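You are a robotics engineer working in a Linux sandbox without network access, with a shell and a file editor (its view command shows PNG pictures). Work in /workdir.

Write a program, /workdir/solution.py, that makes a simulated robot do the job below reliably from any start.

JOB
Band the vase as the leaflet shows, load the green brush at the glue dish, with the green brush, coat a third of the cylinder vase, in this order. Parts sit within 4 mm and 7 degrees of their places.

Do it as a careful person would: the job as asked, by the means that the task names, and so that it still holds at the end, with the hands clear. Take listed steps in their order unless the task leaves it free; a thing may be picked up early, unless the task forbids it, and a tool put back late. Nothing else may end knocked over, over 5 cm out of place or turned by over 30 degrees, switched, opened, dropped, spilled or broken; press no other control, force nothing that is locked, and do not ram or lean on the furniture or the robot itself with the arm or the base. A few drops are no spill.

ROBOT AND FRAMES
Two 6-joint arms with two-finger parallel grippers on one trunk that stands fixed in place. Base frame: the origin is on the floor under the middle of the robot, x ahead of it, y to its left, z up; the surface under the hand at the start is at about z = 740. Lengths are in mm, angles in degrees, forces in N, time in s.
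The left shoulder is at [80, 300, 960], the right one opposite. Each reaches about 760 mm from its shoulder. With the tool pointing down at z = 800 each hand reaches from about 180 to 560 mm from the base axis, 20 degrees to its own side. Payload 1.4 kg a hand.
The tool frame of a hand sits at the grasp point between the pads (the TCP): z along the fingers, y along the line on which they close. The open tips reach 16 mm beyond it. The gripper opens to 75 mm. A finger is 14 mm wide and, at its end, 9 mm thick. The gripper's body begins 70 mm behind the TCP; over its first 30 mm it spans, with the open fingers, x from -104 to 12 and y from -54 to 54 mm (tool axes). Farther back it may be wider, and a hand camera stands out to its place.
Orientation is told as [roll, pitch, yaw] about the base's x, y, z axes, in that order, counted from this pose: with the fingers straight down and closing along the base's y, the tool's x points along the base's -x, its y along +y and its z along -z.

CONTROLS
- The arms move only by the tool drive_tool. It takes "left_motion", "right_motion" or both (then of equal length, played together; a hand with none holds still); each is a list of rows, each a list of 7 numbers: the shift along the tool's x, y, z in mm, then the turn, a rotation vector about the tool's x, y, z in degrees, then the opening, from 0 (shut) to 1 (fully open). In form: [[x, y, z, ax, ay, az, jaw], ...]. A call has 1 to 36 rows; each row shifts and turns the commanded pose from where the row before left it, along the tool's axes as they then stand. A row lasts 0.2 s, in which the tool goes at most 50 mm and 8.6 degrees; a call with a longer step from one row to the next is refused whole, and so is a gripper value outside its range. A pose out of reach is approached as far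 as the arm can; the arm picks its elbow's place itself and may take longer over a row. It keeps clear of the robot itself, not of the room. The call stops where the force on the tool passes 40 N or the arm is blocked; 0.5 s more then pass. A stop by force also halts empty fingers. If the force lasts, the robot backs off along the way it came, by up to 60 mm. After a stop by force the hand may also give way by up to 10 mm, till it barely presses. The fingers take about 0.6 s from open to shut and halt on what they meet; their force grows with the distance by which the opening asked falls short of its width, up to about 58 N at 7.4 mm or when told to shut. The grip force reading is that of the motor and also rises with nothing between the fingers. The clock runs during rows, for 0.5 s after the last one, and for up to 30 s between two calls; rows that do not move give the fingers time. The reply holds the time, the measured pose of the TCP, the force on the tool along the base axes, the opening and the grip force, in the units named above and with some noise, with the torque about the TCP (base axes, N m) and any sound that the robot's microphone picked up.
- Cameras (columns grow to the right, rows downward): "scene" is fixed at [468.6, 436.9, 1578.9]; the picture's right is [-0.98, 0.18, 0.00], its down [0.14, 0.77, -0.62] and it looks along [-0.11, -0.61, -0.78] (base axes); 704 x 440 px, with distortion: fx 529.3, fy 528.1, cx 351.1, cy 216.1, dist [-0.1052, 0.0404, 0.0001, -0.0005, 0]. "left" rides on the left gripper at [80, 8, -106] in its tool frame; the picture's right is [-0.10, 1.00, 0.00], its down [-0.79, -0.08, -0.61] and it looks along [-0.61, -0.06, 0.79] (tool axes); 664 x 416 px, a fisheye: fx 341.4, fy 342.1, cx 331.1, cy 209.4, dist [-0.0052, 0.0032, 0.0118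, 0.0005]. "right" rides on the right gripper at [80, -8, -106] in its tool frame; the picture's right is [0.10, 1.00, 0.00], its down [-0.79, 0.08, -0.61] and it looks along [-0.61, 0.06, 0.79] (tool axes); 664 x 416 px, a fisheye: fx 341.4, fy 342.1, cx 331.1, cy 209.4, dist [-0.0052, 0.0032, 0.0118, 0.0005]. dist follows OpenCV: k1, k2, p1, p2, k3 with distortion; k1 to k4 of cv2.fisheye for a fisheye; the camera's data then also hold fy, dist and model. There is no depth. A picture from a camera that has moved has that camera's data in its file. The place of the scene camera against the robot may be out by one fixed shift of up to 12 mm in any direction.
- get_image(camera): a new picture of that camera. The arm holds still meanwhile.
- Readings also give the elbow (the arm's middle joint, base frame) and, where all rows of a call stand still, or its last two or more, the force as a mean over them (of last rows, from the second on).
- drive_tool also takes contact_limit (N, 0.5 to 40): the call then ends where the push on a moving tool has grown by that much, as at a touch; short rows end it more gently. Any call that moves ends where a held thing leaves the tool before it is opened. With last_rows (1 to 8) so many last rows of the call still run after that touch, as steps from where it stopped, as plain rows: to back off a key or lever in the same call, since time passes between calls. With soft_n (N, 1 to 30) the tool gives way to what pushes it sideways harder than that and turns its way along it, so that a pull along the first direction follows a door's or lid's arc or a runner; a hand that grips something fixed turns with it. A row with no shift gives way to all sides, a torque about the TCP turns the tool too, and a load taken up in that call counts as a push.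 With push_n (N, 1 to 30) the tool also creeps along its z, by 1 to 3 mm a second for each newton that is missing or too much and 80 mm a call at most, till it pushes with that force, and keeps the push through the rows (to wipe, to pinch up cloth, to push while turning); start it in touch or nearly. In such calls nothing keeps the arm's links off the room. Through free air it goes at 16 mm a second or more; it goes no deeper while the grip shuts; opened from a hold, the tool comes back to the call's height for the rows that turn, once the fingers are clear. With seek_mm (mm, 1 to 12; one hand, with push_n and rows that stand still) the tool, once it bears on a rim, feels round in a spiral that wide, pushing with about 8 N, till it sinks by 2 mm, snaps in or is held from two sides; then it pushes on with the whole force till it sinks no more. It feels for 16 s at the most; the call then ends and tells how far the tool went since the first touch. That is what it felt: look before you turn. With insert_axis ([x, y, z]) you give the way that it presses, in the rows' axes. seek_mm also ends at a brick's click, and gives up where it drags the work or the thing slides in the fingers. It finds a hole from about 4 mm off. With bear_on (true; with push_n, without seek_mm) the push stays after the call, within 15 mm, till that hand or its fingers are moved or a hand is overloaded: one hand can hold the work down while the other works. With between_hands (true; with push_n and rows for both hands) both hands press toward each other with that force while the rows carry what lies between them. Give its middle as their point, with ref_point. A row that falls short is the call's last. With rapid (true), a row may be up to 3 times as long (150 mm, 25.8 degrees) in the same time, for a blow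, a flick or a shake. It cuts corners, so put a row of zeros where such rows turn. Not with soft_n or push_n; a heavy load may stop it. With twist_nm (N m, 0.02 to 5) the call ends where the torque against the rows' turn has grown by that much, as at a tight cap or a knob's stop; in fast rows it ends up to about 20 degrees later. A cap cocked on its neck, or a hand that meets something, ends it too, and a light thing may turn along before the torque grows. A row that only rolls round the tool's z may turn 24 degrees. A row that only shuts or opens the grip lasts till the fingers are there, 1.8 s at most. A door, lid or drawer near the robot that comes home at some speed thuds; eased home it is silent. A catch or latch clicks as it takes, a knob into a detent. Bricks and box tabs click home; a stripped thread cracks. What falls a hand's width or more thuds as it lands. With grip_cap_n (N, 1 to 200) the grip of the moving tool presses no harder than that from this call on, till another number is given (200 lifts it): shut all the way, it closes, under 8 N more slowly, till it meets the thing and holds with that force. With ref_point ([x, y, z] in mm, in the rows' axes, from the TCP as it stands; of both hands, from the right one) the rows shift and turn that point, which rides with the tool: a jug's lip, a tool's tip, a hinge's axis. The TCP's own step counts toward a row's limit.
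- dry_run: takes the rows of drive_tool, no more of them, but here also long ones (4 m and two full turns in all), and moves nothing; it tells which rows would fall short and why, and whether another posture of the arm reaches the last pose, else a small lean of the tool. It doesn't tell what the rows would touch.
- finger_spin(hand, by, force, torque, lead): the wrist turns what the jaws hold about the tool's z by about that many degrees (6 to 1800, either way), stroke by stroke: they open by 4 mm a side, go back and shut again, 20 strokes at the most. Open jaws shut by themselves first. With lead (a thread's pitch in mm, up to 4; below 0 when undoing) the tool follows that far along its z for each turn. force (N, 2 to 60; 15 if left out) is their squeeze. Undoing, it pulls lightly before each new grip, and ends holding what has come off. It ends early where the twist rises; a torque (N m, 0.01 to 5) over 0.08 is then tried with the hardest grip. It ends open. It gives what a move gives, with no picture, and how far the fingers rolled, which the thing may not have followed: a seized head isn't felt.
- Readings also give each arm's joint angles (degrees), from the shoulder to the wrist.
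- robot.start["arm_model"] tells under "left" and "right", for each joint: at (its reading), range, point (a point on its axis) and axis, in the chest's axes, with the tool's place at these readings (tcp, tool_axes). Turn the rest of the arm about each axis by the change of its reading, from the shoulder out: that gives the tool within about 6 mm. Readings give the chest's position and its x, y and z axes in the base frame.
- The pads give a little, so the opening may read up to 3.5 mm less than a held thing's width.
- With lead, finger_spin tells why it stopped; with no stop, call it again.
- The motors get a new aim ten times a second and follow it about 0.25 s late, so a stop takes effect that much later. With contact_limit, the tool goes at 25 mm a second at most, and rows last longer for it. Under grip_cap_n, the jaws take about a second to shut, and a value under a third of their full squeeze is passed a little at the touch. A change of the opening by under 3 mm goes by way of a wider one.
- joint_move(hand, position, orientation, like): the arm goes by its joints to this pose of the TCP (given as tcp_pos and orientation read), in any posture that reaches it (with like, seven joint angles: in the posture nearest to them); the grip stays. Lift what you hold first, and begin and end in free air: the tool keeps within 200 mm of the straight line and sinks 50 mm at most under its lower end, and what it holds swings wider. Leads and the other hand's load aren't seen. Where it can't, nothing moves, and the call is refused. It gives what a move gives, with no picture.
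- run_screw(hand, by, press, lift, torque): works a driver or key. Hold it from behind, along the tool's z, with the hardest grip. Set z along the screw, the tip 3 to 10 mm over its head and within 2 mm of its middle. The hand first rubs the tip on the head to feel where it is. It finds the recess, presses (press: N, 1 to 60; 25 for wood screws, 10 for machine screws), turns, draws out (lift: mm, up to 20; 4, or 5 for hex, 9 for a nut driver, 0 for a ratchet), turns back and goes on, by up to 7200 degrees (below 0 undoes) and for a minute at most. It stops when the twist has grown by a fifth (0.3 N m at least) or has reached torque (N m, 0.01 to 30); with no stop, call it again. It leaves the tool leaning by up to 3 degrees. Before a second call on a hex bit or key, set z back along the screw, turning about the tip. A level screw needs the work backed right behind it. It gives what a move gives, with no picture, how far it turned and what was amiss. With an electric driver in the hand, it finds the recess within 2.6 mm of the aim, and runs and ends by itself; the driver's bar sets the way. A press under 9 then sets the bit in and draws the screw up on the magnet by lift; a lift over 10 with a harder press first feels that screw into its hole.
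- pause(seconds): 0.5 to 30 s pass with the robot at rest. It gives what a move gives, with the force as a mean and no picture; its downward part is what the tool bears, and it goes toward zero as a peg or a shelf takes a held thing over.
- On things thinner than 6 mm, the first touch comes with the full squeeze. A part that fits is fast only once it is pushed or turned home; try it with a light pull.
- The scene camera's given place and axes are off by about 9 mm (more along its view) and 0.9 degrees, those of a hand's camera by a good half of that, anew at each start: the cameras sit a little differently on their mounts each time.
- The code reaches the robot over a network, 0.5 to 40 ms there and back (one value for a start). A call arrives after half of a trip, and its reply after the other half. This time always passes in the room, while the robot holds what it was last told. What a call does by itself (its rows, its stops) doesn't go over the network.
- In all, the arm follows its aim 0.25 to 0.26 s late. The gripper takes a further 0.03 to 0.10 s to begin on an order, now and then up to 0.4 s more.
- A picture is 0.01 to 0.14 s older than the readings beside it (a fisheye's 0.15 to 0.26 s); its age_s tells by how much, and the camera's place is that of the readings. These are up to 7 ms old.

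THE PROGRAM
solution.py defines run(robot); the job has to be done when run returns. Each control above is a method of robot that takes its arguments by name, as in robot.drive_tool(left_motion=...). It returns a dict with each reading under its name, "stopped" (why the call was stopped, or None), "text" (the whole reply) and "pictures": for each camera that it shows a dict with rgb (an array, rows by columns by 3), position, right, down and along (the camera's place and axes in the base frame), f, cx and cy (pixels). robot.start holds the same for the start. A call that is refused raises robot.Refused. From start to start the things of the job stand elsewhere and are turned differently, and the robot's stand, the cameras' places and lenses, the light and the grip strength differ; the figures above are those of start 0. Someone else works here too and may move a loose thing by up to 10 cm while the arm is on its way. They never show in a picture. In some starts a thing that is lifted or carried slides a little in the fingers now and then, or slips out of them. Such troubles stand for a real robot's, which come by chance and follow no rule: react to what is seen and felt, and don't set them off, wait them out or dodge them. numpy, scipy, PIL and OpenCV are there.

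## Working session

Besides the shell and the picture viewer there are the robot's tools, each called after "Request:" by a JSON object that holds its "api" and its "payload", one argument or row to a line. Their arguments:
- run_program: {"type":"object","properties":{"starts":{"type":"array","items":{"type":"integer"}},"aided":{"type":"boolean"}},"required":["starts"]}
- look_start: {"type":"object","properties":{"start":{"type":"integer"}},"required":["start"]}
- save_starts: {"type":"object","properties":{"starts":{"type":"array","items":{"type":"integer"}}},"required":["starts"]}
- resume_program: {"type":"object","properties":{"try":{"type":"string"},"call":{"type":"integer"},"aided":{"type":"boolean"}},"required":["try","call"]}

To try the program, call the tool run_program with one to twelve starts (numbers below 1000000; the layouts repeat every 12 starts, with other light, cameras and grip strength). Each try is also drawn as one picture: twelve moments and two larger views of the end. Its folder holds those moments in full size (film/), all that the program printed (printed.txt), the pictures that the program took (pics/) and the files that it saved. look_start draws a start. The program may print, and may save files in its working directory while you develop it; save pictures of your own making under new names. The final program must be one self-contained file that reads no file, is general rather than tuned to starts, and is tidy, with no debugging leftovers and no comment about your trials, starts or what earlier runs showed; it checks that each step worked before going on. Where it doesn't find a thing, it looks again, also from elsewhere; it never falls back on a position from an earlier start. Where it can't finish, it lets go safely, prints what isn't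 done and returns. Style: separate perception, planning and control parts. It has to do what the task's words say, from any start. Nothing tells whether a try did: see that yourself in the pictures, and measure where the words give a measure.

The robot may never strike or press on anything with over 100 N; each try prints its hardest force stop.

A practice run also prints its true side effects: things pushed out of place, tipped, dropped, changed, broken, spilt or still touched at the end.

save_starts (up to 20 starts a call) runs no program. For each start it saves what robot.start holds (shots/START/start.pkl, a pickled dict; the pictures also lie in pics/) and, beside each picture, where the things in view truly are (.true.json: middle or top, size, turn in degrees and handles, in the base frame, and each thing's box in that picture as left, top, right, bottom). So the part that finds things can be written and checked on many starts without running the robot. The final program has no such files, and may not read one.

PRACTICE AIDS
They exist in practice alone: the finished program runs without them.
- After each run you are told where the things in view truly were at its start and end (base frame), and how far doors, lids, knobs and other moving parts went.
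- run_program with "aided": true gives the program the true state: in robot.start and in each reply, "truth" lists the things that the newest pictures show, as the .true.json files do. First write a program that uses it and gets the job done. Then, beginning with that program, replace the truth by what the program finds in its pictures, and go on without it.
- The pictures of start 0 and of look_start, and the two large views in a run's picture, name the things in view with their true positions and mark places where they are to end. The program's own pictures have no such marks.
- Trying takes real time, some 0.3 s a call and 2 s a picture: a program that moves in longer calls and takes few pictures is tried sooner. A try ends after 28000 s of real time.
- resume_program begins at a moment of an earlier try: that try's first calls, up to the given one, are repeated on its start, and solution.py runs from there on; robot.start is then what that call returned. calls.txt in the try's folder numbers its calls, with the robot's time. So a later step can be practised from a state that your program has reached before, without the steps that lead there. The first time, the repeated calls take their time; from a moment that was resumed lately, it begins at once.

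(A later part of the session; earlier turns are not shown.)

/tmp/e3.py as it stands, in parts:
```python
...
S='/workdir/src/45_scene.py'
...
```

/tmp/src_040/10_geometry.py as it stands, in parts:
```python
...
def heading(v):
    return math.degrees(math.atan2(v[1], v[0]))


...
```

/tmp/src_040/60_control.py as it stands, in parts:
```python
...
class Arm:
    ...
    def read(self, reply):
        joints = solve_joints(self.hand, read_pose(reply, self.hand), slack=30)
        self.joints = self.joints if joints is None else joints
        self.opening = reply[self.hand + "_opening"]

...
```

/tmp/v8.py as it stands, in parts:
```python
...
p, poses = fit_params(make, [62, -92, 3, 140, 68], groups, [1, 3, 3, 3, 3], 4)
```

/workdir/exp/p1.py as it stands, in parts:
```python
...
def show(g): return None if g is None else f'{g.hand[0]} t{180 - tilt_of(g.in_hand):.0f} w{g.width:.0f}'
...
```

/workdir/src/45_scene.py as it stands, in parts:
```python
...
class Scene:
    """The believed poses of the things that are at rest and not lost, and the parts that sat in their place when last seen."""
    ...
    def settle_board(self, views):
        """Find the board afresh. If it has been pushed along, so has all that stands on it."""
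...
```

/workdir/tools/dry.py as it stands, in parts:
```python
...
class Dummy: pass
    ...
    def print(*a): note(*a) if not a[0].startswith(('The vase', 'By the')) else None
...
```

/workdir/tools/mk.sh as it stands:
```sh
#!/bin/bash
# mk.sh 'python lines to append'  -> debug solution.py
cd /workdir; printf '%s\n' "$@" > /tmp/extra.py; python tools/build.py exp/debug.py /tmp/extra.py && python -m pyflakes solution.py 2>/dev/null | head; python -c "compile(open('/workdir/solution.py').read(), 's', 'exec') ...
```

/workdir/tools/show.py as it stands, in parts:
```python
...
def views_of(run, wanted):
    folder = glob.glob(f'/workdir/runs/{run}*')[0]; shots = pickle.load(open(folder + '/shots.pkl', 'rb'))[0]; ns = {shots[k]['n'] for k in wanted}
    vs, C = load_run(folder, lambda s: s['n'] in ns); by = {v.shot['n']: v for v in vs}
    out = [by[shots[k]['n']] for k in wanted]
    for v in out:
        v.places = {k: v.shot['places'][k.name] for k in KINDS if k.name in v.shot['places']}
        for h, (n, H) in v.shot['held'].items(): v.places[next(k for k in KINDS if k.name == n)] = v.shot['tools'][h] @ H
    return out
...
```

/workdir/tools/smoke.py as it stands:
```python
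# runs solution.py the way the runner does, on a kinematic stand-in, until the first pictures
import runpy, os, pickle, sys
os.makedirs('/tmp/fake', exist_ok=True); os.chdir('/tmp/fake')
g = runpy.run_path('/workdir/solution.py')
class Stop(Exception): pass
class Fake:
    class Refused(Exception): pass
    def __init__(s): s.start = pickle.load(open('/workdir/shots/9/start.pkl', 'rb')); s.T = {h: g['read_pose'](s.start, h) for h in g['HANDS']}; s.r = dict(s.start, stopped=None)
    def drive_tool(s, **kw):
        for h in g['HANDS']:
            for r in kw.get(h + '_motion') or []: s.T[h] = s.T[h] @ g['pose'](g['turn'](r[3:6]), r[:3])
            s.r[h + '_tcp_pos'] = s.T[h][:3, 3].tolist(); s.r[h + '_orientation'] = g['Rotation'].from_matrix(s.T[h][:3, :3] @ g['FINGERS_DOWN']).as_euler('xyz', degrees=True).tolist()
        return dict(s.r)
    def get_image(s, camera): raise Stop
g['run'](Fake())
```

View /tmp/a.png

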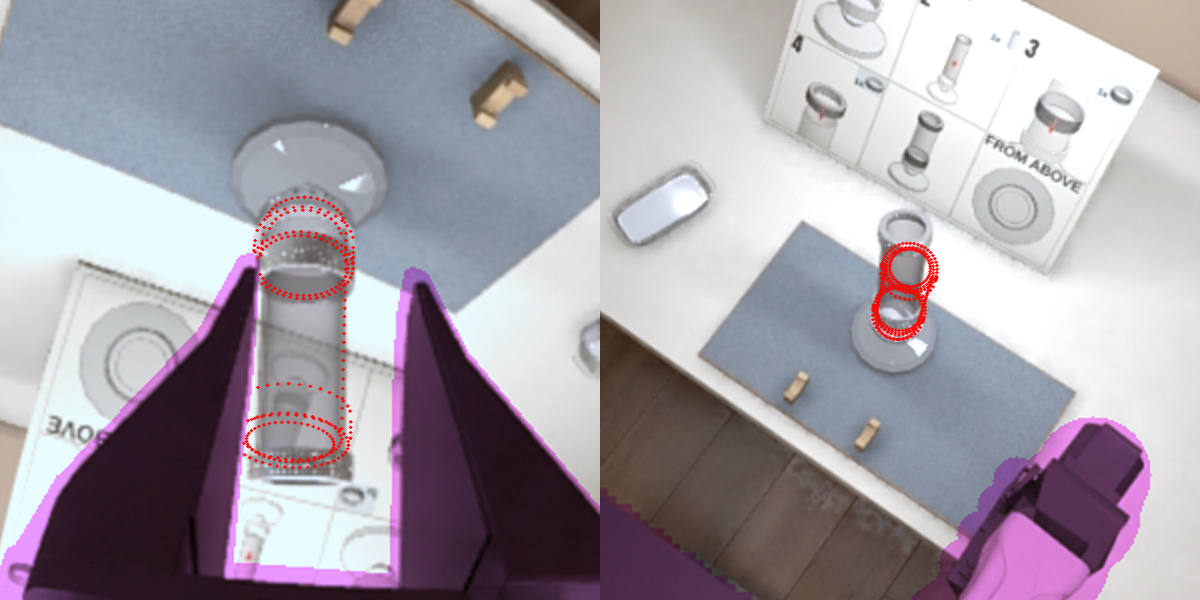

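```bash
cd /workdir; ALL=1 tools/lg.sh 040_start100 204 250 250 | grep -v "^ *[0-9]* *[0-9.]* *\(slide\|nudge\|grip\)" | awk '!/ \. /{print; c=0} / \. /{c++; if(c<2) print}' | cut -c1-250; sed -n 150,253p src/56_brushwork.py
```

```text
 204  503.6   look right V71
 204  503.6   confirm (V71) brush False = True <306.5,-91.6,771.0 t27.8 y-129>
 204  503.6   cross_grasps = (Grasp(right tilt33 [1.9  0.   3.38] off60 open34) Grasp(right tilt29 [1.98 0.   4.27] off60 open34) Grasp(right tilt33 [1.9  0.   3.38] off60 open25) Grasp(right tilt29 [-9.91  0.    2.64] off60 open34) Grasp(right tilt2
 204  503.6   plan_handover = (<502.1,56.7,833.7 t21.6 y-49> Grasp(left tilt90 [-13.77   0.    61.06] off70 open40)) cpu4.1
 204  503.6   > take brush Grasp(right tilt33 [1.9  0.   3.38] off60 open34)
 204  503.6    > close_on brush Grasp(right tilt33 [1.9  0.   3.38] off60 open34) function
 206  512.5     go right <295.2,-105.3,831.8 t18.0 y-129> = None err [ 1.46 -2.73  1.82 -0.17  0.18 -0.05] q [ 41.   9. 130.  21.  87.  -9.]
 207  512.5     look right V72
 207  512.5     confirm (V72) brush False = True <305.4,-92.5,772.7 t27.9 y-130>
 209  514.5     look right V73
 209  514.5     confirm (V73) brush False = True <305.2,-93.0,772.9 t28.8 y-129>
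 213  519.9    look right V74
 213  519.9     . (V74) brush M(<306.5,-92.2,809.9 t28.8 y-130> s0.55 n34)
 213  519.9    in_hand (V74) brush <305.8,-91.7,813.0 t17.6 y-130> <1.6,0.0,4.3 t32.7 y0> (2.50 1.00 2.50 1.50 4.00 1.50) = <0.9,-0.9,3.0 t31.9 y0>
 213  519.9  > hand_over right (Grasp(left tilt90 [-13.77   0.    61.06] off70 open40) Grasp(left tilt90 [-13.77   0.    61.06] off70 open40))
 213  519.9   plan_handover = (<475.3,5.5,869.9 t25.2 y-86> Grasp(left tilt90 [-13.77   0.    61.06] off70 open40)) cpu4.5
 214  528.9   go right <472.6,4.8,871.5 t55.9 y-73> = None err [-1.42  2.67  1.34  0.18  0.32  0.32] q [ 43.  25. 120. -24.  90. -50.]
 215  528.9   look right V75
 215  528.9    . (V75) brush M(<474.0,8.8,872.1 t26.5 y-85> s0.61 n35)
 215  528.9   in_hand (V75) brush <471.1,7.5,872.8 t55.7 y-73> <0.9,-0.9,3.0 t31.9 y0> (2.50 1.00 2.50 1.50 4.00 1.50) = <-0.0,-1.5,2.9 t31.3 y1>
 215  528.9   > close_on brush Grasp(left tilt90 [-13.77   0.    61.06] off70 open40) function
 217  533.9    go left <472.8,129.9,924.2 t65.5 y170> = None err [-0.64  2.2  -2.78  0.82 -0.53  0.02] q [ -3.  53.  62.  72. 155.  15.]
 218  533.9    look left V76
 218  533.9     . (V76) brush M(<475.2,9.5,871.5 t23.0 y-88> s0.60 n57)
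 218  533.9    offered V76 <471.2,7.7,872.8 t55.8 y-73> (0.50 3.00 4.00 1.20 4.00 1.20) = <480.2,10.5,871.9 t22.2 y-92>
 218  533.9 PRINT Setback in 'take the brush': the brush has shifted in the fingers.
 218  533.9 > recover
 220  536.8  > back_out left
 221  539.2  > back_out right
 221  539.2 > put_away
 221  539.2  > put_brush_back
 221  539.2   > lay_brush (<294.9,-70.3,748.7 t43.5 y-121> <269.3,-54.8,745.4 t0.0 y-121> <304.9,-93.6,771.0 t0.0 y-130> <304.9,-93.6,771.0 t0.0 y50> <448.4,-46.8,753.4 t0.0 y120> <448.4,-46.8,753.4 t0.0 y-60> <268.6,-261.5,753.4 t0.0 y120> <268.6,-2
 221  539.2    plan_laying = <304.9,-93.6,771.0 t0.0 y-130>
 222  543.8    go left <275.0,320.0,985.0 t0.0 y180> = None err [ 0.7  -4.04  2.06 -0.85 -0.07  0.11] q [  4.  -2. 106.  79.  91.   3.]
 223  547.8    go right <303.3,-93.3,808.9 t14.3 y-129> = None err [-0.18 -2.61 -0.64 -0.18  0.22  0.14] q [ 42.  18. 125.  21.  87.  -8.]
 224  547.8    look right V77
 224  547.8     . (V77) brush M(<304.5,-96.9,807.2 t29.4 y-130> s0.59 n35)
 224  547.8    in_hand (V77) brush <303.0,-96.0,808.2 t14.0 y-129> <-0.0,-1.5,2.9 t31.3 y1> (2.50 1.00 2.50 1.50 4.00 1.50) = <0.0,-1.8,1.0 t30.4 y2>
 225  551.2    > release right
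 226  552.7    > withdraw right 70
 228  555.3    look right V78
 228  555.3    confirm (V78) brush False = True <304.1,-93.1,773.9 t30.8 y-128>
 228  555.3 > take_brush
 228  555.3  > pick_up_brush
 229  558.6   go right <275.0,-320.0,985.0 t0.0 y180> = None err [ 1.29  3.   -4.36 -0.43 -0.11 -0.32] q [ -3.  -5. 110.  74.  91.  -2.]
 231  561.4   look right V79
 231  561.4   confirm (V79) brush False = True <305.0,-92.1,771.8 t32.8 y-128>
 231  561.4   cross_grasps = (Grasp(right tilt37 [ 1.9  -0.    3.37] off60 open34) Grasp(right tilt34 [1.98 0.   4.27] off60 open34) Grasp(right tilt37 [ 1.9  -0.    3.37] off60 open25) Grasp(right tilt34 [1.98 0.   4.27] off60 open25) Grasp(right ti
 231  561.4   plan_handover = (<502.1,56.7,833.7 t21.6 y-49> Grasp(left tilt90 [-13.77   0.    61.06] off70 open40)) cpu5.3
 231  561.4   > take brush Grasp(right tilt37 [ 1.9  -0.    3.37] off60 open34)
 231  561.4    > close_on brush Grasp(right tilt37 [ 1.9  -0.    3.37] off60 open34) function
 233  571.5     go right <294.0,-106.0,832.7 t18.0 y-128> = None err [ 3.23 -3.54  0.93 -0.16 -0.04 -0.38] q [ 41.   9. 131.  21.  86. -10.]
 234  571.5     look right V80
 234  571.5     confirm (V80) brush False = True <303.9,-93.5,774.0 t33.5 y-128>
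 236  573.5     look right V81
 236  573.5     confirm (V81) brush False = True <303.8,-93.5,773.9 t35.9 y-128>
 240  579.1    look right V82
 240  579.1     . (V82) brush M(<305.1,-94.7,809.7 t36.1 y-128> s0.56 n35)
 240  579.1    in_hand (V82) brush <306.0,-93.1,814.8 t17.5 y-129> <3.2,0.0,4.9 t37.2 y0> (2.50 1.00 2.50 1.50 4.00 1.50) = <3.3,-0.6,4.2 t37.0 y-0>
 240  579.1  > hand_over right (Grasp(left tilt90 [-13.77   0.    61.06] off70 open40) Grasp(left tilt90 [-13.77   0.    61.06] off70 open40))
 240  579.1   plan_handover = (<502.1,56.7,833.7 t21.6 y-49> Grasp(left tilt90 [-13.77   0.    61.06] off70 open40)) cpu5.0
 241  589.7   go right <497.7,55.0,836.3 t58.0 y-34> = None err [-2.59 -0.29 -5.04 -0.3   0.87 -0.07] q [ 38.  40. 112. -29.  66. -86.]
 242  589.7   look right V83
 242  589.7    . (V83) brush M(<498.4,58.1,829.2 t21.6 y-47> s0.61 n36)
 242  589.7   in_hand (V83) brush <495.1,54.7,831.3 t57.4 y-35> <3.3,-0.6,4.2 t37.0 y-0> (2.50 1.00 2.50 1.50 4.00 1.50) = <1.4,-1.1,4.8 t35.7 y1>
 242  589.7   > close_on brush Grasp(left tilt90 [-13.77   0.    61.06] off70 open40) function
 244  596.1    go left <416.6,158.8,851.8 t78.2 y-151> = None err [-4.55  3.2  -5.3   0.18  1.34  0.26] q [  3.  37. 145. -66. 147. -53.]
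 245  596.1    look left V84
 245  596.1     . (V84) brush M(<500.2,60.0,829.5 t21.0 y-50> s0.59 n60)
 245  596.1    offered V84 <495.6,54.8,831.8 t57.5 y-35> (0.50 3.00 4.00 1.20 4.00 1.20) = <500.2,60.0,829.5 t21.0 y-50>
 247  599.1    look left V85
 247  599.1     . (V85) brush M(<500.3,60.2,829.6 t21.7 y-50> s0.52 n67)
 247  599.1    offered V85 <495.8,55.0,831.9 t57.5 y-35> (0.50 3.00 4.00 1.20 4.00 1.20) = <500.3,60.2,829.6 t21.7 y-50>
 250  604.4   > withdraw right 75.00

def pointing(tip, yaw, slope, roll=0.0):
    return pose(turn(yaw * Z) @ turn(slope * Y) @ turn(roll * X), tip)


def brush_space(space, in_hand):
    """The painter's room where the bristles are meant to touch."""
    return replace(space, on_tool=np.vstack([hand_balls(PAINTER, 8), carry_balls(in_hand, BRUSH.balls[:-3])]))


def plan_showing(painter, helper, in_hand):
    """A pose of the brush's tip, and the helper's posture from which its camera faces the flat of the bristles; or None."""
    board, options = painter.calibration.board, []
    for x, y, z, yaw, slope in itertools.product(range(-220, 61, 70), (-70, 0, 70), (110, 170, 230, 290), range(-84, -11, 18), (12, 26)):
        tip = pointing(carry(board, (x, y, z)), yaw, slope)
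        options.append((drop_risk(board, tip @ pose(position=-BRUSH_TIP * X)) + painter.effort([tip @ inverse(tip_frame(in_hand))], 30), tip))
    for _, tip in sorted((option for option in options if option[0] < math.inf), key=lambda option: option[0]):
        space = replace(helper, other_arm=painter.balls_at(painter.joints_for(tip @ inverse(tip_frame(in_hand)))))
        for joints in viewpoints(space, carry(tip, -70 * X), 250, 18, heading(tip[:3, 1]), leeway=16):
            eye = (helper.tool_at(joints) @ helper.calibration.mount[HELPER])[:3, 3]
            sights = np.linspace(eye, carry(tip, np.outer(range(0, -221, -20), X)), 20)
            if min(solid.distance(sights).min() for solid in helper.solids) > 10 and not helper.setbacks_near(joints):
                return tip, joints
    return None


DISH_FLOOR, ABOVE_DISH = 2.0, 45.0
BRUSH_PROFILE = np.vstack([np.linspace((0, 0, -10), (-28, 0, -10), 5), np.linspace((-35, 0, -8.6), (-62, 0, -4.8), 5),
                           np.linspace((-72, 0, -5.5), (-130, 0, -5.5), 6), [(0, 0, 10)]])


def room_in_dish(points):
    """How far points in the dish's frame are from its wall: inside of it or above it."""
    beyond = np.abs(points[:, :2]) - (GLUE_HALF - GLUE_CORNER)
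    inside = GLUE_CORNER - np.linalg.norm(np.maximum(beyond, 0), axis=1) - np.minimum(beyond.max(1), 0)
    return np.maximum(inside - 4, points[:, 2] - DISH_HEIGHT).min()


def plan_dip(space, in_hand, dish):
    """The pose of the brush's tip, in the dish's frame, with its lower corner on the floor; or None."""
    space = replace(space, solids=[solid for solid in space.solids if solid.distance(carry(dish, 10 * Z)) > 0])
    options = []
    for swing, slope in itertools.product(range(-60, 61, 10), range(22, 63, 5)):
        yaw = bearing_from(PAINTER, dish[:3, 3]) + swing - heading(dish[:3, 0])
        corners = [pointing(along * direction(yaw) + DISH_FLOOR * Z, yaw, slope) for along in range(-10, 41, 5)]
        tip = max((corner @ pose(position=BRUSH_HALF_WIDTH * Z) for corner in corners), key=lambda tip: room_in_dish(carry(tip, BRUSH_PROFILE)))
        room = room_in_dish(carry(tip, BRUSH_PROFILE))
        if room > 1:
            tool = dish @ tip @ inverse(tip_frame(in_hand))
            options.append((brush_space(space, in_hand).effort([tool, shifted(tool, ABOVE_DISH * Z)]) + 3 * max(9 - room, 0) + slope / 10, tip))
    least, tip = min(options, key=lambda option: option[0], default=(math.inf, None))
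    return tip if least < math.inf else None


STRIPE = 12
STROKE_TOP, STROKE_BOTTOM = 120.0, 42.0
ANGLES_OF_ATTACK = [*itertools.product((14, 25, 36), (8, 18, 30, 42)), (50, 8), (50, 18)]
SKID = 0.3


@dataclass
class Stroke:
    """A stripe down the vase between its bands. The brush meets the glass at the grazing angle, whose sign tells from which side."""
    azimuth: float
    grazing: float
    slope: float
    effort: float = math.inf

    def tool(self, in_hand, vase, height, gap, back=0.0):
        """The tool's pose with the tip at a height on the vase and a gap from it, drawn back from there along the brush.

        The tip's edge lies along the glass, with its upper and its lower end pressed a little harder from stripe to stripe.
        Pressed on, the tip skids some way round the vase, so it is aimed short of its stripe."""
        aim = self.azimuth - SKID * self.grazing
        tip = carry(vase, height * Z) + (VASE.radius + gap) * direction(aim)
        yaw = aim + math.copysign(90, self.grazing) + self.grazing
        roll = math.atan(math.sin(self.slope * RAD) * math.tan(self.grazing * RAD)) / RAD + (4 if self.azimuth // STRIPE % 2 else -4)
        return pointing(tip, yaw, self.slope, roll) @ pose(position=-back * X) @ inverse(tip_frame(in_hand))

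    def pressing(self, in_hand, vase, height, harder):
        """The tool's pose that presses the tip on. High up the vase gives way; lower down the wrist has to, which it does sideways."""
        sideways = 1 + 4.5 * (STROKE_TOP - height) / (STROKE_TOP - STROKE_BOTTOM) + harder
        return self.tool(in_hand, vase, height, -4 - sideways, sideways * abs(math.sin(self.grazing * RAD)))

    def way_out(self, in_hand, vase, height):
        return [self.tool(in_hand, vase, height, 10), self.tool(in_hand, vase, height, 18, 45)]


def plan_stroke(space, in_hand, vase, azimuth):
    """The easiest stroke down a stripe; its effort is infinite where there is none."""
    space, strokes = brush_space(space, in_hand), []
    for (grazing, slope), side in itertools.product(ANGLES_OF_ATTACK, (-1, 1)):
        stroke = Stroke(azimuth, side * grazing, slope)
        ends = [stroke.tool(in_hand, vase, height, gap, back) for gap, back in ((-10, 0), (18, 45)) for height in (STROKE_TOP, STROKE_BOTTOM)]
        stroke.effort = space.effort(ends, least_gap=8) + max(25 - grazing, 3 * (grazing - 25)) / 6 + slope / 5
        strokes.append(stroke)
    return min(strokes, key=lambda stroke: stroke.effort)


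def plan_sweep(space, in_hand, vase, offset):
    """The azimuths of the stripes that the brush can reach, in their order round the vase from the side that faces away from the painter."""
    far_side = bearing_from(PAINTER, vase[:3, 3]) // STRIPE * STRIPE + offset
    return [azimuth for azimuth in far_side + np.arange(0, 360, STRIPE) if plan_stroke(space, in_hand, vase, azimuth).effort < math.inf]
```

```bash
cd /workdir; tools/mk.sh "MOST_SETBACKS=16" "MOST_VAIN_SEARCHES=2"; OMP_NUM_THREADS=1 python tools/smoke.py 2>&1 | tail -3; (OMP_NUM_THREADS=1 python tools/dry.py 4 > /tmp/o0 2>&1 & OMP_NUM_THREADS=1 python tools/dry.py 1 > /tmp/o1 2>&1; wait); tail -5 /tmp/o0 /tmp/o1; (OMP_NUM_THREADS=1 python tools/t_new.py pass 038 > /tmp/o0 2>&1 & OMP_NUM_THREADS=1 timeout 200 python tools/t_new.py close 038 > /tmp/o1 2>&1; wait); tail -5 /tmp/o0 /tmp/o1
```

```text
Stop

sim time 0.0 calls 2 pics 0 cpu 2
tail: option used in invalid context -- 5
tail: option used in invalid context -- 5
```

```bash
cd /workdir; tail -n 8 /tmp/o0 | cut -c1-200; tail -n 8 /tmp/o1 | cut -c1-200; (OMP_NUM_THREADS=1 python tools/dry.py 4 > /tmp/o0 2>&1 & OMP_NUM_THREADS=1 python tools/dry.py 1 > /tmp/o1 2>&1; wait); tail -n 5 /tmp/o0 | cut -c1-200; tail -n 5 /tmp/o1 | cut -c1-200; ls
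```

```text
038_start88 7 V63r*:sw-8/ye1 V65r:sw-9/ye0 V66r:sw-9/ye0 V69l:sw-7/ye1 V70l:sw-7/ye0 V73r:sw1/ye-0 V74r:sw2/ye-0
038_start89 8 V60r:sw-1/ye-1 V61r:sw-0/ye-1 V128l:sw1/ye1 V129l:sw1/ye2 V132r:sw2/ye-2 V133r:sw2/ye-1 V139l:sw0/ye-0 V140l:sw1/ye-0
038_start90 8 V52r:sw1/ye-1 V53r:sw1/ye-1 V92l:sw-1/ye-0 V93l:sw-2/ye-1 V96r:sw0/ye-0 V97r:sw1/ye-0 V116l:sw1/ye-1 V117l:sw0/ye-2
038_start91 4 V50r:sw-1/ye-1 V51r:sw-0/ye-1 V120l:sw-0/ye0 V121l:sw-0/ye1
038_start92 4 V59r:sw-1/ye1 V60r:sw-1/ye1 V145l:sw1/ye-1 V146l:sw0/ye0
038_start93 10 V54r:sw-0/ye-0 V55r:sw-0/ye-1 V79l:sw-1/ye-0 V80l:sw-1/ye-2 V83r:sw3/ye-1 V84r:sw3/ye-1 V86r:sw-0/ye-1 V87r:sw-0/ye-1 V110l:sw1/ye0 V111l:sw0/ye-0
038_start94 4 V61r:sw-1/ye-1 V62r:sw-1/ye-1 V142l:sw0/ye-1 V143l:sw0/ye-1
038_start95 4 V66r:sw7/ye0 V67r:sw7/ye-0 V127l:sw0/ye0 V128l:sw0/ye0
038_start88 2 V84:9 V85*:2
038_start89 32 V107:7 V125:10
038_start90 20 V64*:12 V78:8
038_start91 31 V82:7
038_start92 41 V70*:5 V74:6 V75:6 V76:7 V91:7 V96:6 V110*:5 V115:7 V121*:15
038_start93 19 V71:7 V97:6
038_start94 40 V91:13 V108*:5 V113:7 V129:6 V132:7
038_start95 30 
                                 ~^^^^^^^^^
  File "<string>", line 2372, in take
  File "<string>", line 2386, in check_grip
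TypeError: <lambda>() takes 6 positional arguments but 7 were given

                                 ~^^^^^^^^^
  File "<string>", line 2372, in take
  File "<string>", line 2386, in check_grip
TypeError: <lambda>() takes 6 positional arguments but 7 were given

exp
pics
runs
shots
solution.py
src
start0
tools
viz
```

```bash
cd /workdir; grep -n "in_hand *=\|settle_board\|check_seat" tools/dry.py | cut -c1-220
```

```text
18:Scene.in_hand = lambda s, v, k, tool, guess, spread: guess
20:def check_seat(s, v, k, *a): s.places[k] = s.places[SEATS[k].base] @ pose(position=SEATS[k].rest * Z); s.seated.add(k); return True
21:Scene.check_seat = check_seat
```

```bash
cd /workdir; sed -i 's/lambda s, v, k, tool, guess, spread: guess/lambda s, v, k, tool, guess, spread, wary=False: guess/; s/def check_seat(s, v, k, \*a):/def check_seat(s, v, k, *a, **kw):/' tools/dry.py; (OMP_NUM_THREADS=1 python tools/dry.py 4 > /tmp/o0 2>&1 & OMP_NUM_THREADS=1 python tools/dry.py 1 > /tmp/o1 2>&1; wait); tail -n 5 /tmp/o0 | cut -c1-200; tail -n 5 /tmp/o1 | cut -c1-200
cat > /tmp/t9.py <<'EOF'
exec(open('/workdir/tools/show.py').read().split("if __name__")[0])
vs=views_of('040_start100',[62,63,64]); S=Scene(); S.calibration=vs[0].cal
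b=vs[0].shot['board']; S.calibration.state=S.calibration.state.copy(); S.calibration.state[54:57]=b[0,3],b[1,3],heading(b[:3,0])
S.places=dict(vs[0].places); print({k.name:p[:3,3] for k,p in S.places.items()})
S.settle_board(vs); print({k.name:p[:3,3] for k,p in S.places.items()})
EOF
OMP_NUM_THREADS=1 python /tmp/t9.py
```

```text
4  OK  sb0 calls164 cpu85 | take vase r t25 o75 d0 | watch d276 | take wide r t25 o36 d12 | set | take wide r t5 o75 d6 | watch d276 | take lipp r t15 o75 d11 | watch d276 | hand [-230.   18.   70.] 6
1  OK  sb0 calls165 cpu64 | take vase r t77 o75 d13 | watch d230 | take wide l t45 o75 d4 | watch d276 | take lipp r t25 o75 d1 | watch d276 | hand [-231.   20.  141.] 5s | take brus r t19 o34 d4 | ha
{'leaflet': array([ 533.71, -257.6 ,  740.  ]), 'pedestal': array([ 427.85, -255.44,  749.12]), 'vase': array([ 427.66, -255.77,  799.12]), 'wide band': array([ 427.6 , -255.86,  813.12]), 'lipped band': array([ 427.15, -256.64,  931.11]), 'glue dish': array([631.01,  34.65, 739.34])}
{'leaflet': array([ 533.71, -257.6 ,  740.  ]), 'pedestal': array([ 413.9 , -244.29,  749.12]), 'vase': array([ 413.74, -244.64,  799.12]), 'wide band': array([ 413.7 , -244.74,  813.12]), 'lipped band': array([ 413.32, -245.56,  931.11]), 'glue dish': array([631.01,  34.65, 739.34])}
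```

Request:
{"api": "run_program", "payload": {
  "starts": [108,109,110,111,112,113,114,115,116,117,118,119],
  "aided": false
}}

```text
start 108: the program ran to its end; ended at 1531 s after 674 calls; force stops 0; side effects: none; picture: runs/041_start108/film.png
truly, at the start (base frame, mm): glass pedestal middle [410.0, -245.0, 780.0], turned 48.0 degrees; cylinder vase middle [534.0, -84.0, 820.0], turned -95.0 degrees; wide rhinestone band middle [208.0, -277.0, 757.0], turned -142.0 degrees; lipped rhinestone band middle [310.0, -334.0, 756.0], turned -101.0 degrees; green brush middle [331.0, -97.0, 771.0], turned -130.0 degrees; glue dish middle [621.0, 40.0, 753.0], turned -3.0 degrees; vase leaflet middle [526.0, -386.0, 873.0], turned -132.0 degrees; vase project board middle [385.0, -158.0, 756.0], turned -130.0 degrees
truly, at the end (base frame, mm): glass pedestal middle [410.0, -246.0, 780.0], turned 48.0 degrees; cylinder vase middle [411.0, -246.0, 870.0], turned -128.0 degrees; wide rhinestone band middle [412.0, -246.0, 822.0], turned 64.0 degrees; lipped rhinestone band middle [411.0, -246.0, 938.0], turned -61.0 degrees; green brush middle [328.0, -106.0, 770.0], turned -128.0 degrees; glue dish middle [624.0, 38.0, 753.0], turned -3.0 degrees; vase leaflet middle [526.0, -386.0, 873.0], turned -132.0 degrees; vase project board middle [385.0, -158.0, 756.0], turned -130.0 degrees
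Setback in 'find the things': the wide band cannot be found.
Setback in 'seat the wide band': the wide band is not where it was.
The vase is banded and coated, and the brush is back.
By the glue that has left the bristles, about 39% of the vase is coated.
sim time 1530.8 calls 674 pics 196 cpu 253

start 109: the program ran to its end; ended at 1031 s after 467 calls; force stops 0; side effects: none; picture: runs/041_start109/film.png
truly, at the start (base frame, mm): glass pedestal middle [453.0, -74.0, 780.0], turned -140.0 degrees; cylinder vase middle [612.0, -80.0, 809.0], turned 90.0 degrees; wide rhinestone band middle [240.0, -146.0, 758.0], turned 24.0 degrees; lipped rhinestone band middle [406.0, -231.0, 753.0], turned 117.0 degrees; green brush middle [362.0, 16.0, 771.0], turned -135.0 degrees; glue dish middle [709.0, 131.0, 753.0], turned 20.0 degrees; vase project board middle [410.0, -49.0, 756.0], turned -135.0 degrees; vase leaflet middle [630.0, -213.0, 873.0], turned -135.0 degrees
truly, at the end (base frame, mm): glass pedestal middle [453.0, -74.0, 780.0], turned -140.0 degrees; cylinder vase middle [454.0, -74.0, 870.0], turned 167.0 degrees; wide rhinestone band middle [454.0, -74.0, 822.0], turned 127.0 degrees; lipped rhinestone band middle [453.0, -74.0, 938.0], turned 169.0 degrees; green brush middle [362.0, 12.0, 771.0], turned -135.0 degrees; glue dish middle [710.0, 130.0, 753.0], turned 20.0 degrees; vase project board middle [410.0, -50.0, 756.0], turned -135.0 degrees; vase leaflet middle [630.0, -213.0, 873.0], turned -135.0 degrees
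Setback in 'seat the wide band': the left arm stopped: it cannot go there.
The vase is banded and coated, and the brush is back.
By the glue that has left the bristles, about 42% of the vase is coated.
sim time 1031.5 calls 467 pics 132 cpu 170

start 110: the program ran to its end; ended at 1305 s after 602 calls; force stops 0; side effects: none; picture: runs/041_start110/film.png
truly, at the start (base frame, mm): glass pedestal middle [579.0, -48.0, 780.0], turned 80.0 degrees; cylinder vase middle [571.0, 90.0, 820.0], turned 145.0 degrees; wide rhinestone band middle [411.0, -247.0, 758.0], turned 159.0 degrees; lipped rhinestone band middle [513.0, -210.0, 756.0], turned -154.0 degrees; green brush middle [400.0, -85.0, 771.0], turned -89.0 degrees; glue dish middle [482.0, 258.0, 753.0], turned -109.0 degrees; vase project board middle [480.0, -96.0, 756.0], turned -89.0 degrees
truly, at the end (base frame, mm): glass pedestal middle [526.0, -77.0, 780.0], turned 79.0 degrees; cylinder vase middle [526.0, -76.0, 870.0], turned 124.0 degrees; wide rhinestone band middle [527.0, -76.0, 822.0], turned 172.0 degrees; lipped rhinestone band middle [526.0, -77.0, 938.0], turned -155.0 degrees; green brush middle [401.0, -83.0, 771.0], turned 91.0 degrees; glue dish middle [493.0, 257.0, 753.0], turned -108.0 degrees; vase project board middle [480.0, -97.0, 756.0], turned -89.0 degrees
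Setback in 'take the brush': the brush has swung round in the fingers.
The vase is banded and coated, and the brush is back.
By the glue that has left the bristles, about 41% of the vase is coated.
sim time 1304.7 calls 602 pics 187 cpu 239

start 111: the program ran to its end; ended at 674 s after 318 calls; force stops 0; side effects: none; picture: runs/041_start111/film.png
truly, at the start (base frame, mm): glass pedestal middle [457.0, 54.0, 780.0], turned -54.0 degrees; cylinder vase middle [552.0, -112.0, 820.0], turned 50.0 degrees; wide rhinestone band middle [276.0, -191.0, 758.0], turned -135.0 degrees; lipped rhinestone band middle [344.0, -322.0, 754.0], turned 37.0 degrees; green brush middle [277.0, -37.0, 746.0], turned -132.0 degrees; glue dish middle [641.0, 76.0, 753.0], turned 177.0 degrees; vase project board middle [410.0, -120.0, 756.0], turned -135.0 degrees; vase leaflet middle [653.0, -225.0, 873.0], turned -132.0 degrees
truly, at the end (base frame, mm): glass pedestal middle [458.0, 54.0, 780.0], turned -54.0 degrees; cylinder vase middle [458.0, 55.0, 870.0], turned 66.0 degrees; wide rhinestone band middle [458.0, 54.0, 822.0], turned -75.0 degrees; lipped rhinestone band middle [458.0, 54.0, 938.0], turned 140.0 degrees; green brush middle [278.0, -34.0, 746.0], turned -131.0 degrees; glue dish middle [642.0, 75.0, 753.0], turned 177.0 degrees; vase project board middle [410.0, -120.0, 756.0], turned -135.0 degrees; vase leaflet middle [653.0, -225.0, 873.0], turned -132.0 degrees
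Setback in 'seat the lipped band': the lipped band is not where it was.
The vase is banded and coated, and the brush is back.
By the glue that has left the bristles, about 39% of the vase is coated.
sim time 673.8 calls 318 pics 103 cpu 120

start 112: the program ran to its end; ended at 1502 s after 662 calls; force stops 1, the hardest at 40 N; side effects: none; picture: runs/041_start112/film.png
truly, at the start (base frame, mm): glass pedestal middle [416.0, -247.0, 780.0], turned 151.0 degrees; cylinder vase middle [511.0, -137.0, 820.0], turned -149.0 degrees; wide rhinestone band middle [208.0, -256.0, 758.0], turned -100.0 degrees; lipped rhinestone band middle [217.0, -397.0, 748.0], turned 138.0 degrees; green brush middle [287.0, -67.0, 750.0], turned -120.0 degrees; glue dish middle [620.0, 40.0, 753.0], turned 159.0 degrees; vase project board middle [375.0, -156.0, 756.0], turned -135.0 degrees; vase leaflet middle [594.0, -318.0, 873.0], turned -135.0 degrees
truly, at the end (base frame, mm): glass pedestal middle [416.0, -249.0, 780.0], turned 151.0 degrees; cylinder vase middle [417.0, -249.0, 870.0], turned -174.0 degrees; wide rhinestone band middle [417.0, -250.0, 822.0], turned -70.0 degrees; lipped rhinestone band middle [417.0, -250.0, 938.0], turned 112.0 degrees; green brush middle [282.0, -56.0, 745.0], turned -125.0 degrees; glue dish middle [623.0, 38.0, 753.0], turned 159.0 degrees; vase project board middle [375.0, -156.0, 756.0], turned -135.0 degrees; vase leaflet middle [594.0, -318.0, 873.0], turned -135.0 degrees
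Setback in 'seat the lipped band': the lipped band is not where it was.
Setback in 'seat the lipped band': the right arm stopped: stopped in row 7 (right hand): the force on the tool passed its limit at 40 N (the readings are from after the stop); the commanded pose is now the measured one.
Setback in 'take the brush': the brush had to be laid down to be taken in another way.
Setback in 'take the brush': something holds the left hand back.
The vase is banded and coated, and the brush is back.
By the glue that has left the bristles, about 42% of the vase is coated.
sim time 1502.1 calls 662 pics 195 cpu 275

start 113: the program ran to its end; ended at 1201 s after 544 calls; force stops 0; side effects: none; picture: runs/041_start113/film.png
truly, at the start (base frame, mm): glass pedestal middle [437.0, 123.0, 780.0], turned -2.0 degrees; cylinder vase middle [550.0, -48.0, 820.0], turned 145.0 degrees; wide rhinestone band middle [200.0, -149.0, 758.0], turned 99.0 degrees; lipped rhinestone band middle [341.0, -277.0, 756.0], turned -115.0 degrees; green brush middle [242.0, -8.0, 746.0], turned 47.0 degrees; glue dish middle [693.0, 92.0, 753.0], turned -19.0 degrees; vase project board middle [375.0, -85.0, 756.0], turned -135.0 degrees; vase leaflet middle [584.0, -256.0, 873.0], turned -137.0 degrees
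truly, at the end (base frame, mm): glass pedestal middle [417.0, -104.0, 780.0], turned -22.0 degrees; cylinder vase middle [417.0, -104.0, 870.0], turned 143.0 degrees; wide rhinestone band middle [417.0, -103.0, 822.0], turned -24.0 degrees; lipped rhinestone band middle [417.0, -103.0, 938.0], turned -46.0 degrees; green brush middle [242.0, -15.0, 746.0], turned 48.0 degrees; glue dish middle [696.0, 90.0, 753.0], turned -19.0 degrees; vase leaflet middle [584.0, -256.0, 873.0], turned -137.0 degrees; vase project board middle [375.0, -85.0, 756.0], turned -135.0 degrees
Setback in 'put the brush back': the brush has shifted in the fingers.
The vase is banded and coated, and the brush is back.
By the glue that has left the bristles, about 40% of the vase is coated.
sim time 1200.9 calls 544 pics 169 cpu 191

start 114: the program ran to its end; ended at 993 s after 458 calls; force stops 0; side effects: none; picture: runs/041_start114/film.png
truly, at the start (base frame, mm): glass pedestal middle [498.0, -143.0, 780.0], turned 44.0 degrees; cylinder vase middle [679.0, -11.0, 820.0], turned -92.0 degrees; wide rhinestone band middle [320.0, -114.0, 758.0], turned 10.0 degrees; lipped rhinestone band middle [395.0, -222.0, 756.0], turned 24.0 degrees; green brush middle [449.0, 10.0, 771.0], turned -141.0 degrees; glue dish middle [718.0, 174.0, 753.0], turned 173.0 degrees; vase project board middle [490.0, -59.0, 756.0], turned -141.0 degrees; vase leaflet middle [701.0, -213.0, 873.0], turned -134.0 degrees
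truly, at the end (base frame, mm): glass pedestal middle [498.0, -144.0, 780.0], turned 44.0 degrees; cylinder vase middle [498.0, -145.0, 870.0], turned -100.0 degrees; wide rhinestone band middle [498.0, -144.0, 822.0], turned -15.0 degrees; lipped rhinestone band middle [498.0, -144.0, 938.0], turned 17.0 degrees; green brush middle [449.0, 11.0, 771.0], turned -140.0 degrees; glue dish middle [720.0, 172.0, 753.0], turned 173.0 degrees; vase project board middle [490.0, -60.0, 756.0], turned -141.0 degrees
The vase is banded and coated, and the brush is back.
By the glue that has left the bristles, about 39% of the vase is coated.
sim time 992.8 calls 458 pics 139 cpu 141

start 115: the program ran to its end; ended at 1295 s after 575 calls; force stops 0; side effects: none; picture: runs/041_start115/film.png
truly, at the start (base frame, mm): glass pedestal middle [437.0, -150.0, 780.0], turned -127.0 degrees; cylinder vase middle [508.0, 60.0, 820.0], turned 118.0 degrees; wide rhinestone band middle [311.0, -85.0, 758.0], turned -135.0 degrees; lipped rhinestone band middle [346.0, -225.0, 753.0], turned -23.0 degrees; green brush middle [330.0, 69.0, 746.0], turned -138.0 degrees; glue dish middle [626.0, 211.0, 753.0], turned 42.0 degrees; vase leaflet middle [628.0, -203.0, 873.0], turned -135.0 degrees; vase project board middle [445.0, -14.0, 756.0], turned -135.0 degrees; teal ribbon spool middle [354.0, -714.0, 754.0], turned -135.0 degrees
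truly, at the end (base frame, mm): glass pedestal middle [438.0, -152.0, 780.0], turned -127.0 degrees; cylinder vase middle [438.0, -153.0, 870.0], turned 80.0 degrees; wide rhinestone band middle [438.0, -152.0, 822.0], turned 180.0 degrees; lipped rhinestone band middle [438.0, -152.0, 938.0], turned -64.0 degrees; green brush middle [331.0, 69.0, 746.0], turned -137.0 degrees; glue dish middle [628.0, 211.0, 753.0], turned 42.0 degrees; vase leaflet middle [628.0, -203.0, 873.0], turned -135.0 degrees; vase project board middle [446.0, -15.0, 756.0], turned -135.0 degrees
Setback in 'take the brush': the brush is not where it was.
Setback in 'take the brush': the brush had to be laid down to be taken in another way.
The vase is banded and coated, and the brush is back.
By the glue that has left the bristles, about 38% of the vase is coated.
sim time 1294.8 calls 575 pics 163 cpu 214

start 116: the program ran to its end; ended at 693 s after 333 calls; force stops 0; side effects: none; picture: runs/041_start116/film.png
truly, at the start (base frame, mm): glass pedestal middle [498.0, 154.0, 778.0], turned -48.0 degrees; cylinder vase middle [503.0, 11.0, 820.0], turned -46.0 degrees; wide rhinestone band middle [311.0, -156.0, 758.0], turned -135.0 degrees; lipped rhinestone band middle [363.0, -284.0, 756.0], turned -50.0 degrees; green brush middle [362.0, 7.0, 750.0], turned 65.0 degrees; glue dish middle [759.0, 116.0, 753.0], turned -101.0 degrees; vase project board middle [445.0, -85.0, 756.0], turned -135.0 degrees; vase leaflet middle [653.0, -240.0, 873.0], turned -133.0 degrees
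truly, at the end (base frame, mm): glass pedestal middle [474.0, -125.0, 780.0], turned -62.0 degrees; cylinder vase middle [474.0, -125.0, 870.0], turned -66.0 degrees; wide rhinestone band middle [474.0, -125.0, 822.0], turned -165.0 degrees; lipped rhinestone band middle [473.0, -125.0, 938.0], turned -84.0 degrees; green brush middle [745.0, -1.0, 745.0], turned -6.0 degrees; glue dish middle [760.0, 119.0, 753.0], turned -102.0 degrees; vase project board middle [446.0, -85.0, 756.0], turned -135.0 degrees; vase leaflet middle [653.0, -240.0, 873.0], turned -133.0 degrees
Setback in 'stand the pedestal within reach': the left arm stopped: stopped in row 11 (left hand): the held thing left the tool; the commanded pose is now the measured one.
Setback in 'take the brush': the brush had to be laid down to be taken in another way.
Setback in 'take the brush': the brush has swung round in the fingers.
Setback in 'take the brush': the brush has swung round in the fingers.
Setback in 'take the brush': the brush has shifted in the fingers.
Setback in 'take the brush': the brush had to be laid down to be taken in another way.
Setback in 'take the brush': the brush has swung round in the fingers.
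Setback in 'take the brush': the fingers have not closed on the brush.
Setback in 'take the brush': the right arm stopped: stopped in row 11 (right hand): the held thing left the tool; the commanded pose is now the measured one.
Setback in 'take the brush': no hand can take the brush.
Setback in 'take the brush': no hand can take the brush.
Setback in 'take the brush': no hand can take the brush.
Setback in 'take the brush': no hand can take the brush.
Setback in 'take the brush': no hand can take the brush.
Setback in 'take the brush': no hand can take the brush.
Setback in 'take the brush': no hand can take the brush.
Not done: take the brush; see how the brush sits in the fingers; load the brush; coat a third of the vase; check the banded vase.
By the glue that has left the bristles, about 0% of the vase is coated.
sim time 693.5 calls 333 pics 104 cpu 166

start 117: the program ran to its end; ended at 1114 s after 518 calls; force stops 0; side effects: none; picture: runs/041_start117/film.png
truly, at the start (base frame, mm): glass pedestal middle [512.0, -98.0, 780.0], turned 177.0 degrees; cylinder vase middle [573.0, 2.0, 820.0], turned -138.0 degrees; wide rhinestone band middle [317.0, -116.0, 758.0], turned -41.0 degrees; lipped rhinestone band middle [392.0, -202.0, 756.0], turned -46.0 degrees; green brush middle [449.0, 5.0, 771.0], turned -138.0 degrees; glue dish middle [734.0, 169.0, 753.0], turned -82.0 degrees; vase project board middle [493.0, -62.0, 756.0], turned -138.0 degrees; vase leaflet middle [688.0, -264.0, 873.0], turned -145.0 degrees
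truly, at the end (base frame, mm): glass pedestal middle [513.0, -100.0, 780.0], turned 178.0 degrees; cylinder vase middle [513.0, -99.0, 870.0], turned -160.0 degrees; wide rhinestone band middle [514.0, -99.0, 822.0], turned -67.0 degrees; lipped rhinestone band middle [514.0, -100.0, 938.0], turned -47.0 degrees; green brush middle [449.0, 6.0, 771.0], turned -137.0 degrees; glue dish middle [735.0, 169.0, 753.0], turned -82.0 degrees; vase project board middle [494.0, -62.0, 756.0], turned -138.0 degrees; vase leaflet middle [688.0, -264.0, 873.0], turned -145.0 degrees
The vase is banded and coated, and the brush is back.
By the glue that has left the bristles, about 41% of the vase is coated.
sim time 1114.1 calls 518 pics 154 cpu 165

start 118: the program ran to its end; ended at 1262 s after 594 calls; force stops 0; side effects: none; picture: runs/041_start118/film.png
truly, at the start (base frame, mm): glass pedestal middle [551.0, 182.0, 779.0], turned -49.0 degrees; cylinder vase middle [661.0, 121.0, 812.0], turned -134.0 degrees; wide rhinestone band middle [327.0, -69.0, 758.0], turned -139.0 degrees; lipped rhinestone band middle [424.0, -141.0, 756.0], turned 132.0 degrees; green brush middle [434.0, 39.0, 754.0], turned 155.0 degrees; glue dish middle [659.0, 305.0, 753.0], turned 20.0 degrees; vase project board middle [445.0, -14.0, 756.0], turned -135.0 degrees; vase leaflet middle [683.0, -128.0, 873.0], turned -134.0 degrees; teal ribbon spool middle [354.0, -714.0, 754.0], turned -135.0 degrees
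truly, at the end (base frame, mm): glass pedestal middle [453.0, -50.0, 780.0], turned -89.0 degrees; cylinder vase middle [454.0, -50.0, 870.0], turned -167.0 degrees; wide rhinestone band middle [454.0, -50.0, 822.0], turned -135.0 degrees; lipped rhinestone band middle [453.0, -50.0, 938.0], turned 121.0 degrees; green brush middle [437.0, 40.0, 754.0], turned 155.0 degrees; glue dish middle [661.0, 305.0, 753.0], turned 19.0 degrees; vase project board middle [446.0, -15.0, 756.0], turned -135.0 degrees
Setback in 'seat the wide band': the right arm stopped: it cannot go there.
Setback in 'take the brush': the brush has shifted in the fingers.
The vase is banded and coated, and the brush is back.
By the glue that has left the bristles, about 40% of the vase is coated.
sim time 1262.4 calls 594 pics 180 cpu 203

start 119: the program ran to its end; ended at 1646 s after 743 calls; force stops 0; side effects: dressed collar on the floor; picture: runs/041_start119/film.png
truly, at the start (base frame, mm): glass pedestal middle [499.0, 25.0, 780.0], turned 136.0 degrees; cylinder vase middle [669.0, -38.0, 812.0], turned -32.0 degrees; wide rhinestone band middle [271.0, -45.0, 758.0], turned -56.0 degrees; lipped rhinestone band middle [366.0, -216.0, 754.0], turned 57.0 degrees; green brush middle [346.0, -29.0, 754.0], turned -45.0 degrees; glue dish middle [649.0, 181.0, 753.0], turned 42.0 degrees; vase leaflet middle [665.0, -177.0, 873.0], turned -135.0 degrees; vase project board middle [445.0, -14.0, 756.0], turned -135.0 degrees; teal ribbon spool middle [354.0, -714.0, 754.0], turned -135.0 degrees
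truly, at the end (base frame, mm): glass pedestal middle [501.0, 24.0, 780.0], turned 136.0 degrees; cylinder vase middle [385.0, -32.0, 775.0], turned -81.0 degrees; wide rhinestone band middle [357.0, -37.0, 776.0], turned -79.0 degrees; lipped rhinestone band middle [856.0, 594.0, 29.0], turned 122.0 degrees; green brush middle [310.0, -61.0, 753.0], turned -43.0 degrees; glue dish middle [651.0, 181.0, 753.0], turned 42.0 degrees; vase project board middle [446.0, -14.0, 756.0], turned -135.0 degrees; vase leaflet middle [665.0, -177.0, 873.0], turned -135.0 degrees
Setback in 'coat a third of the vase': the left hand cannot reach that far.
Setback in 'check the banded vase': the lipped band does not sit in its place.
Setback in 'check the banded vase': the lipped band does not sit in its place.
Setback in 'seat the lipped band': the lipped band is not where it was.
Setback in 'find the things': the lipped band cannot be found.
Setback in 'find the things': the lipped band cannot be found.
Not done: find the things; seat the lipped band; check the banded vase.
By the glue that has left the bristles, about 38% of the vase is coated.
sim time 1646.0 calls 743 pics 227 cpu 303
```

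```bash
cd /workdir; ls; ls runs | tail -n 15; cat tools/lg.sh; wc -l src/*
```

```text
exp
pics
runs
shots
solution.py
src
start0
tools
viz
040_start97
040_start98
040_start99
041_start108
041_start109
041_start110
041_start111
041_start112
041_start113
041_start114
041_start115
041_start116
041_start117
041_start118
041_start119
#!/bin/bash
# lg.sh RUN from to [width] : log lines of calls from..to without the match lines
awk -v a=$2 -v b=$3 '$1>=a && $1<=b' /workdir/runs/$1*/log.txt | grep -v "state saved" | { if [ -z "$ALL" ]; then grep -v "^ *[0-9]* *[0-9.]* *\. "; else cat; fi; } | cut -c1-${4:-230}
    17 src/00_head.py
   105 src/10_geometry.py
    28 src/12_solids.py
   157 src/20_body.py
   273 src/30_view.py
   258 src/35_shapes.py
   157 src/36_search.py
   137 src/40_calibration.py
   270 src/45_scene.py
   120 src/50_room.py
    44 src/52_plans.py
   162 src/54_grasps.py
   253 src/56_brushwork.py
   152 src/60_control.py
   159 src/65_hands.py
   218 src/70_assembly.py
   274 src/80_coating.py
   110 src/90_run.py
  2894 total
```

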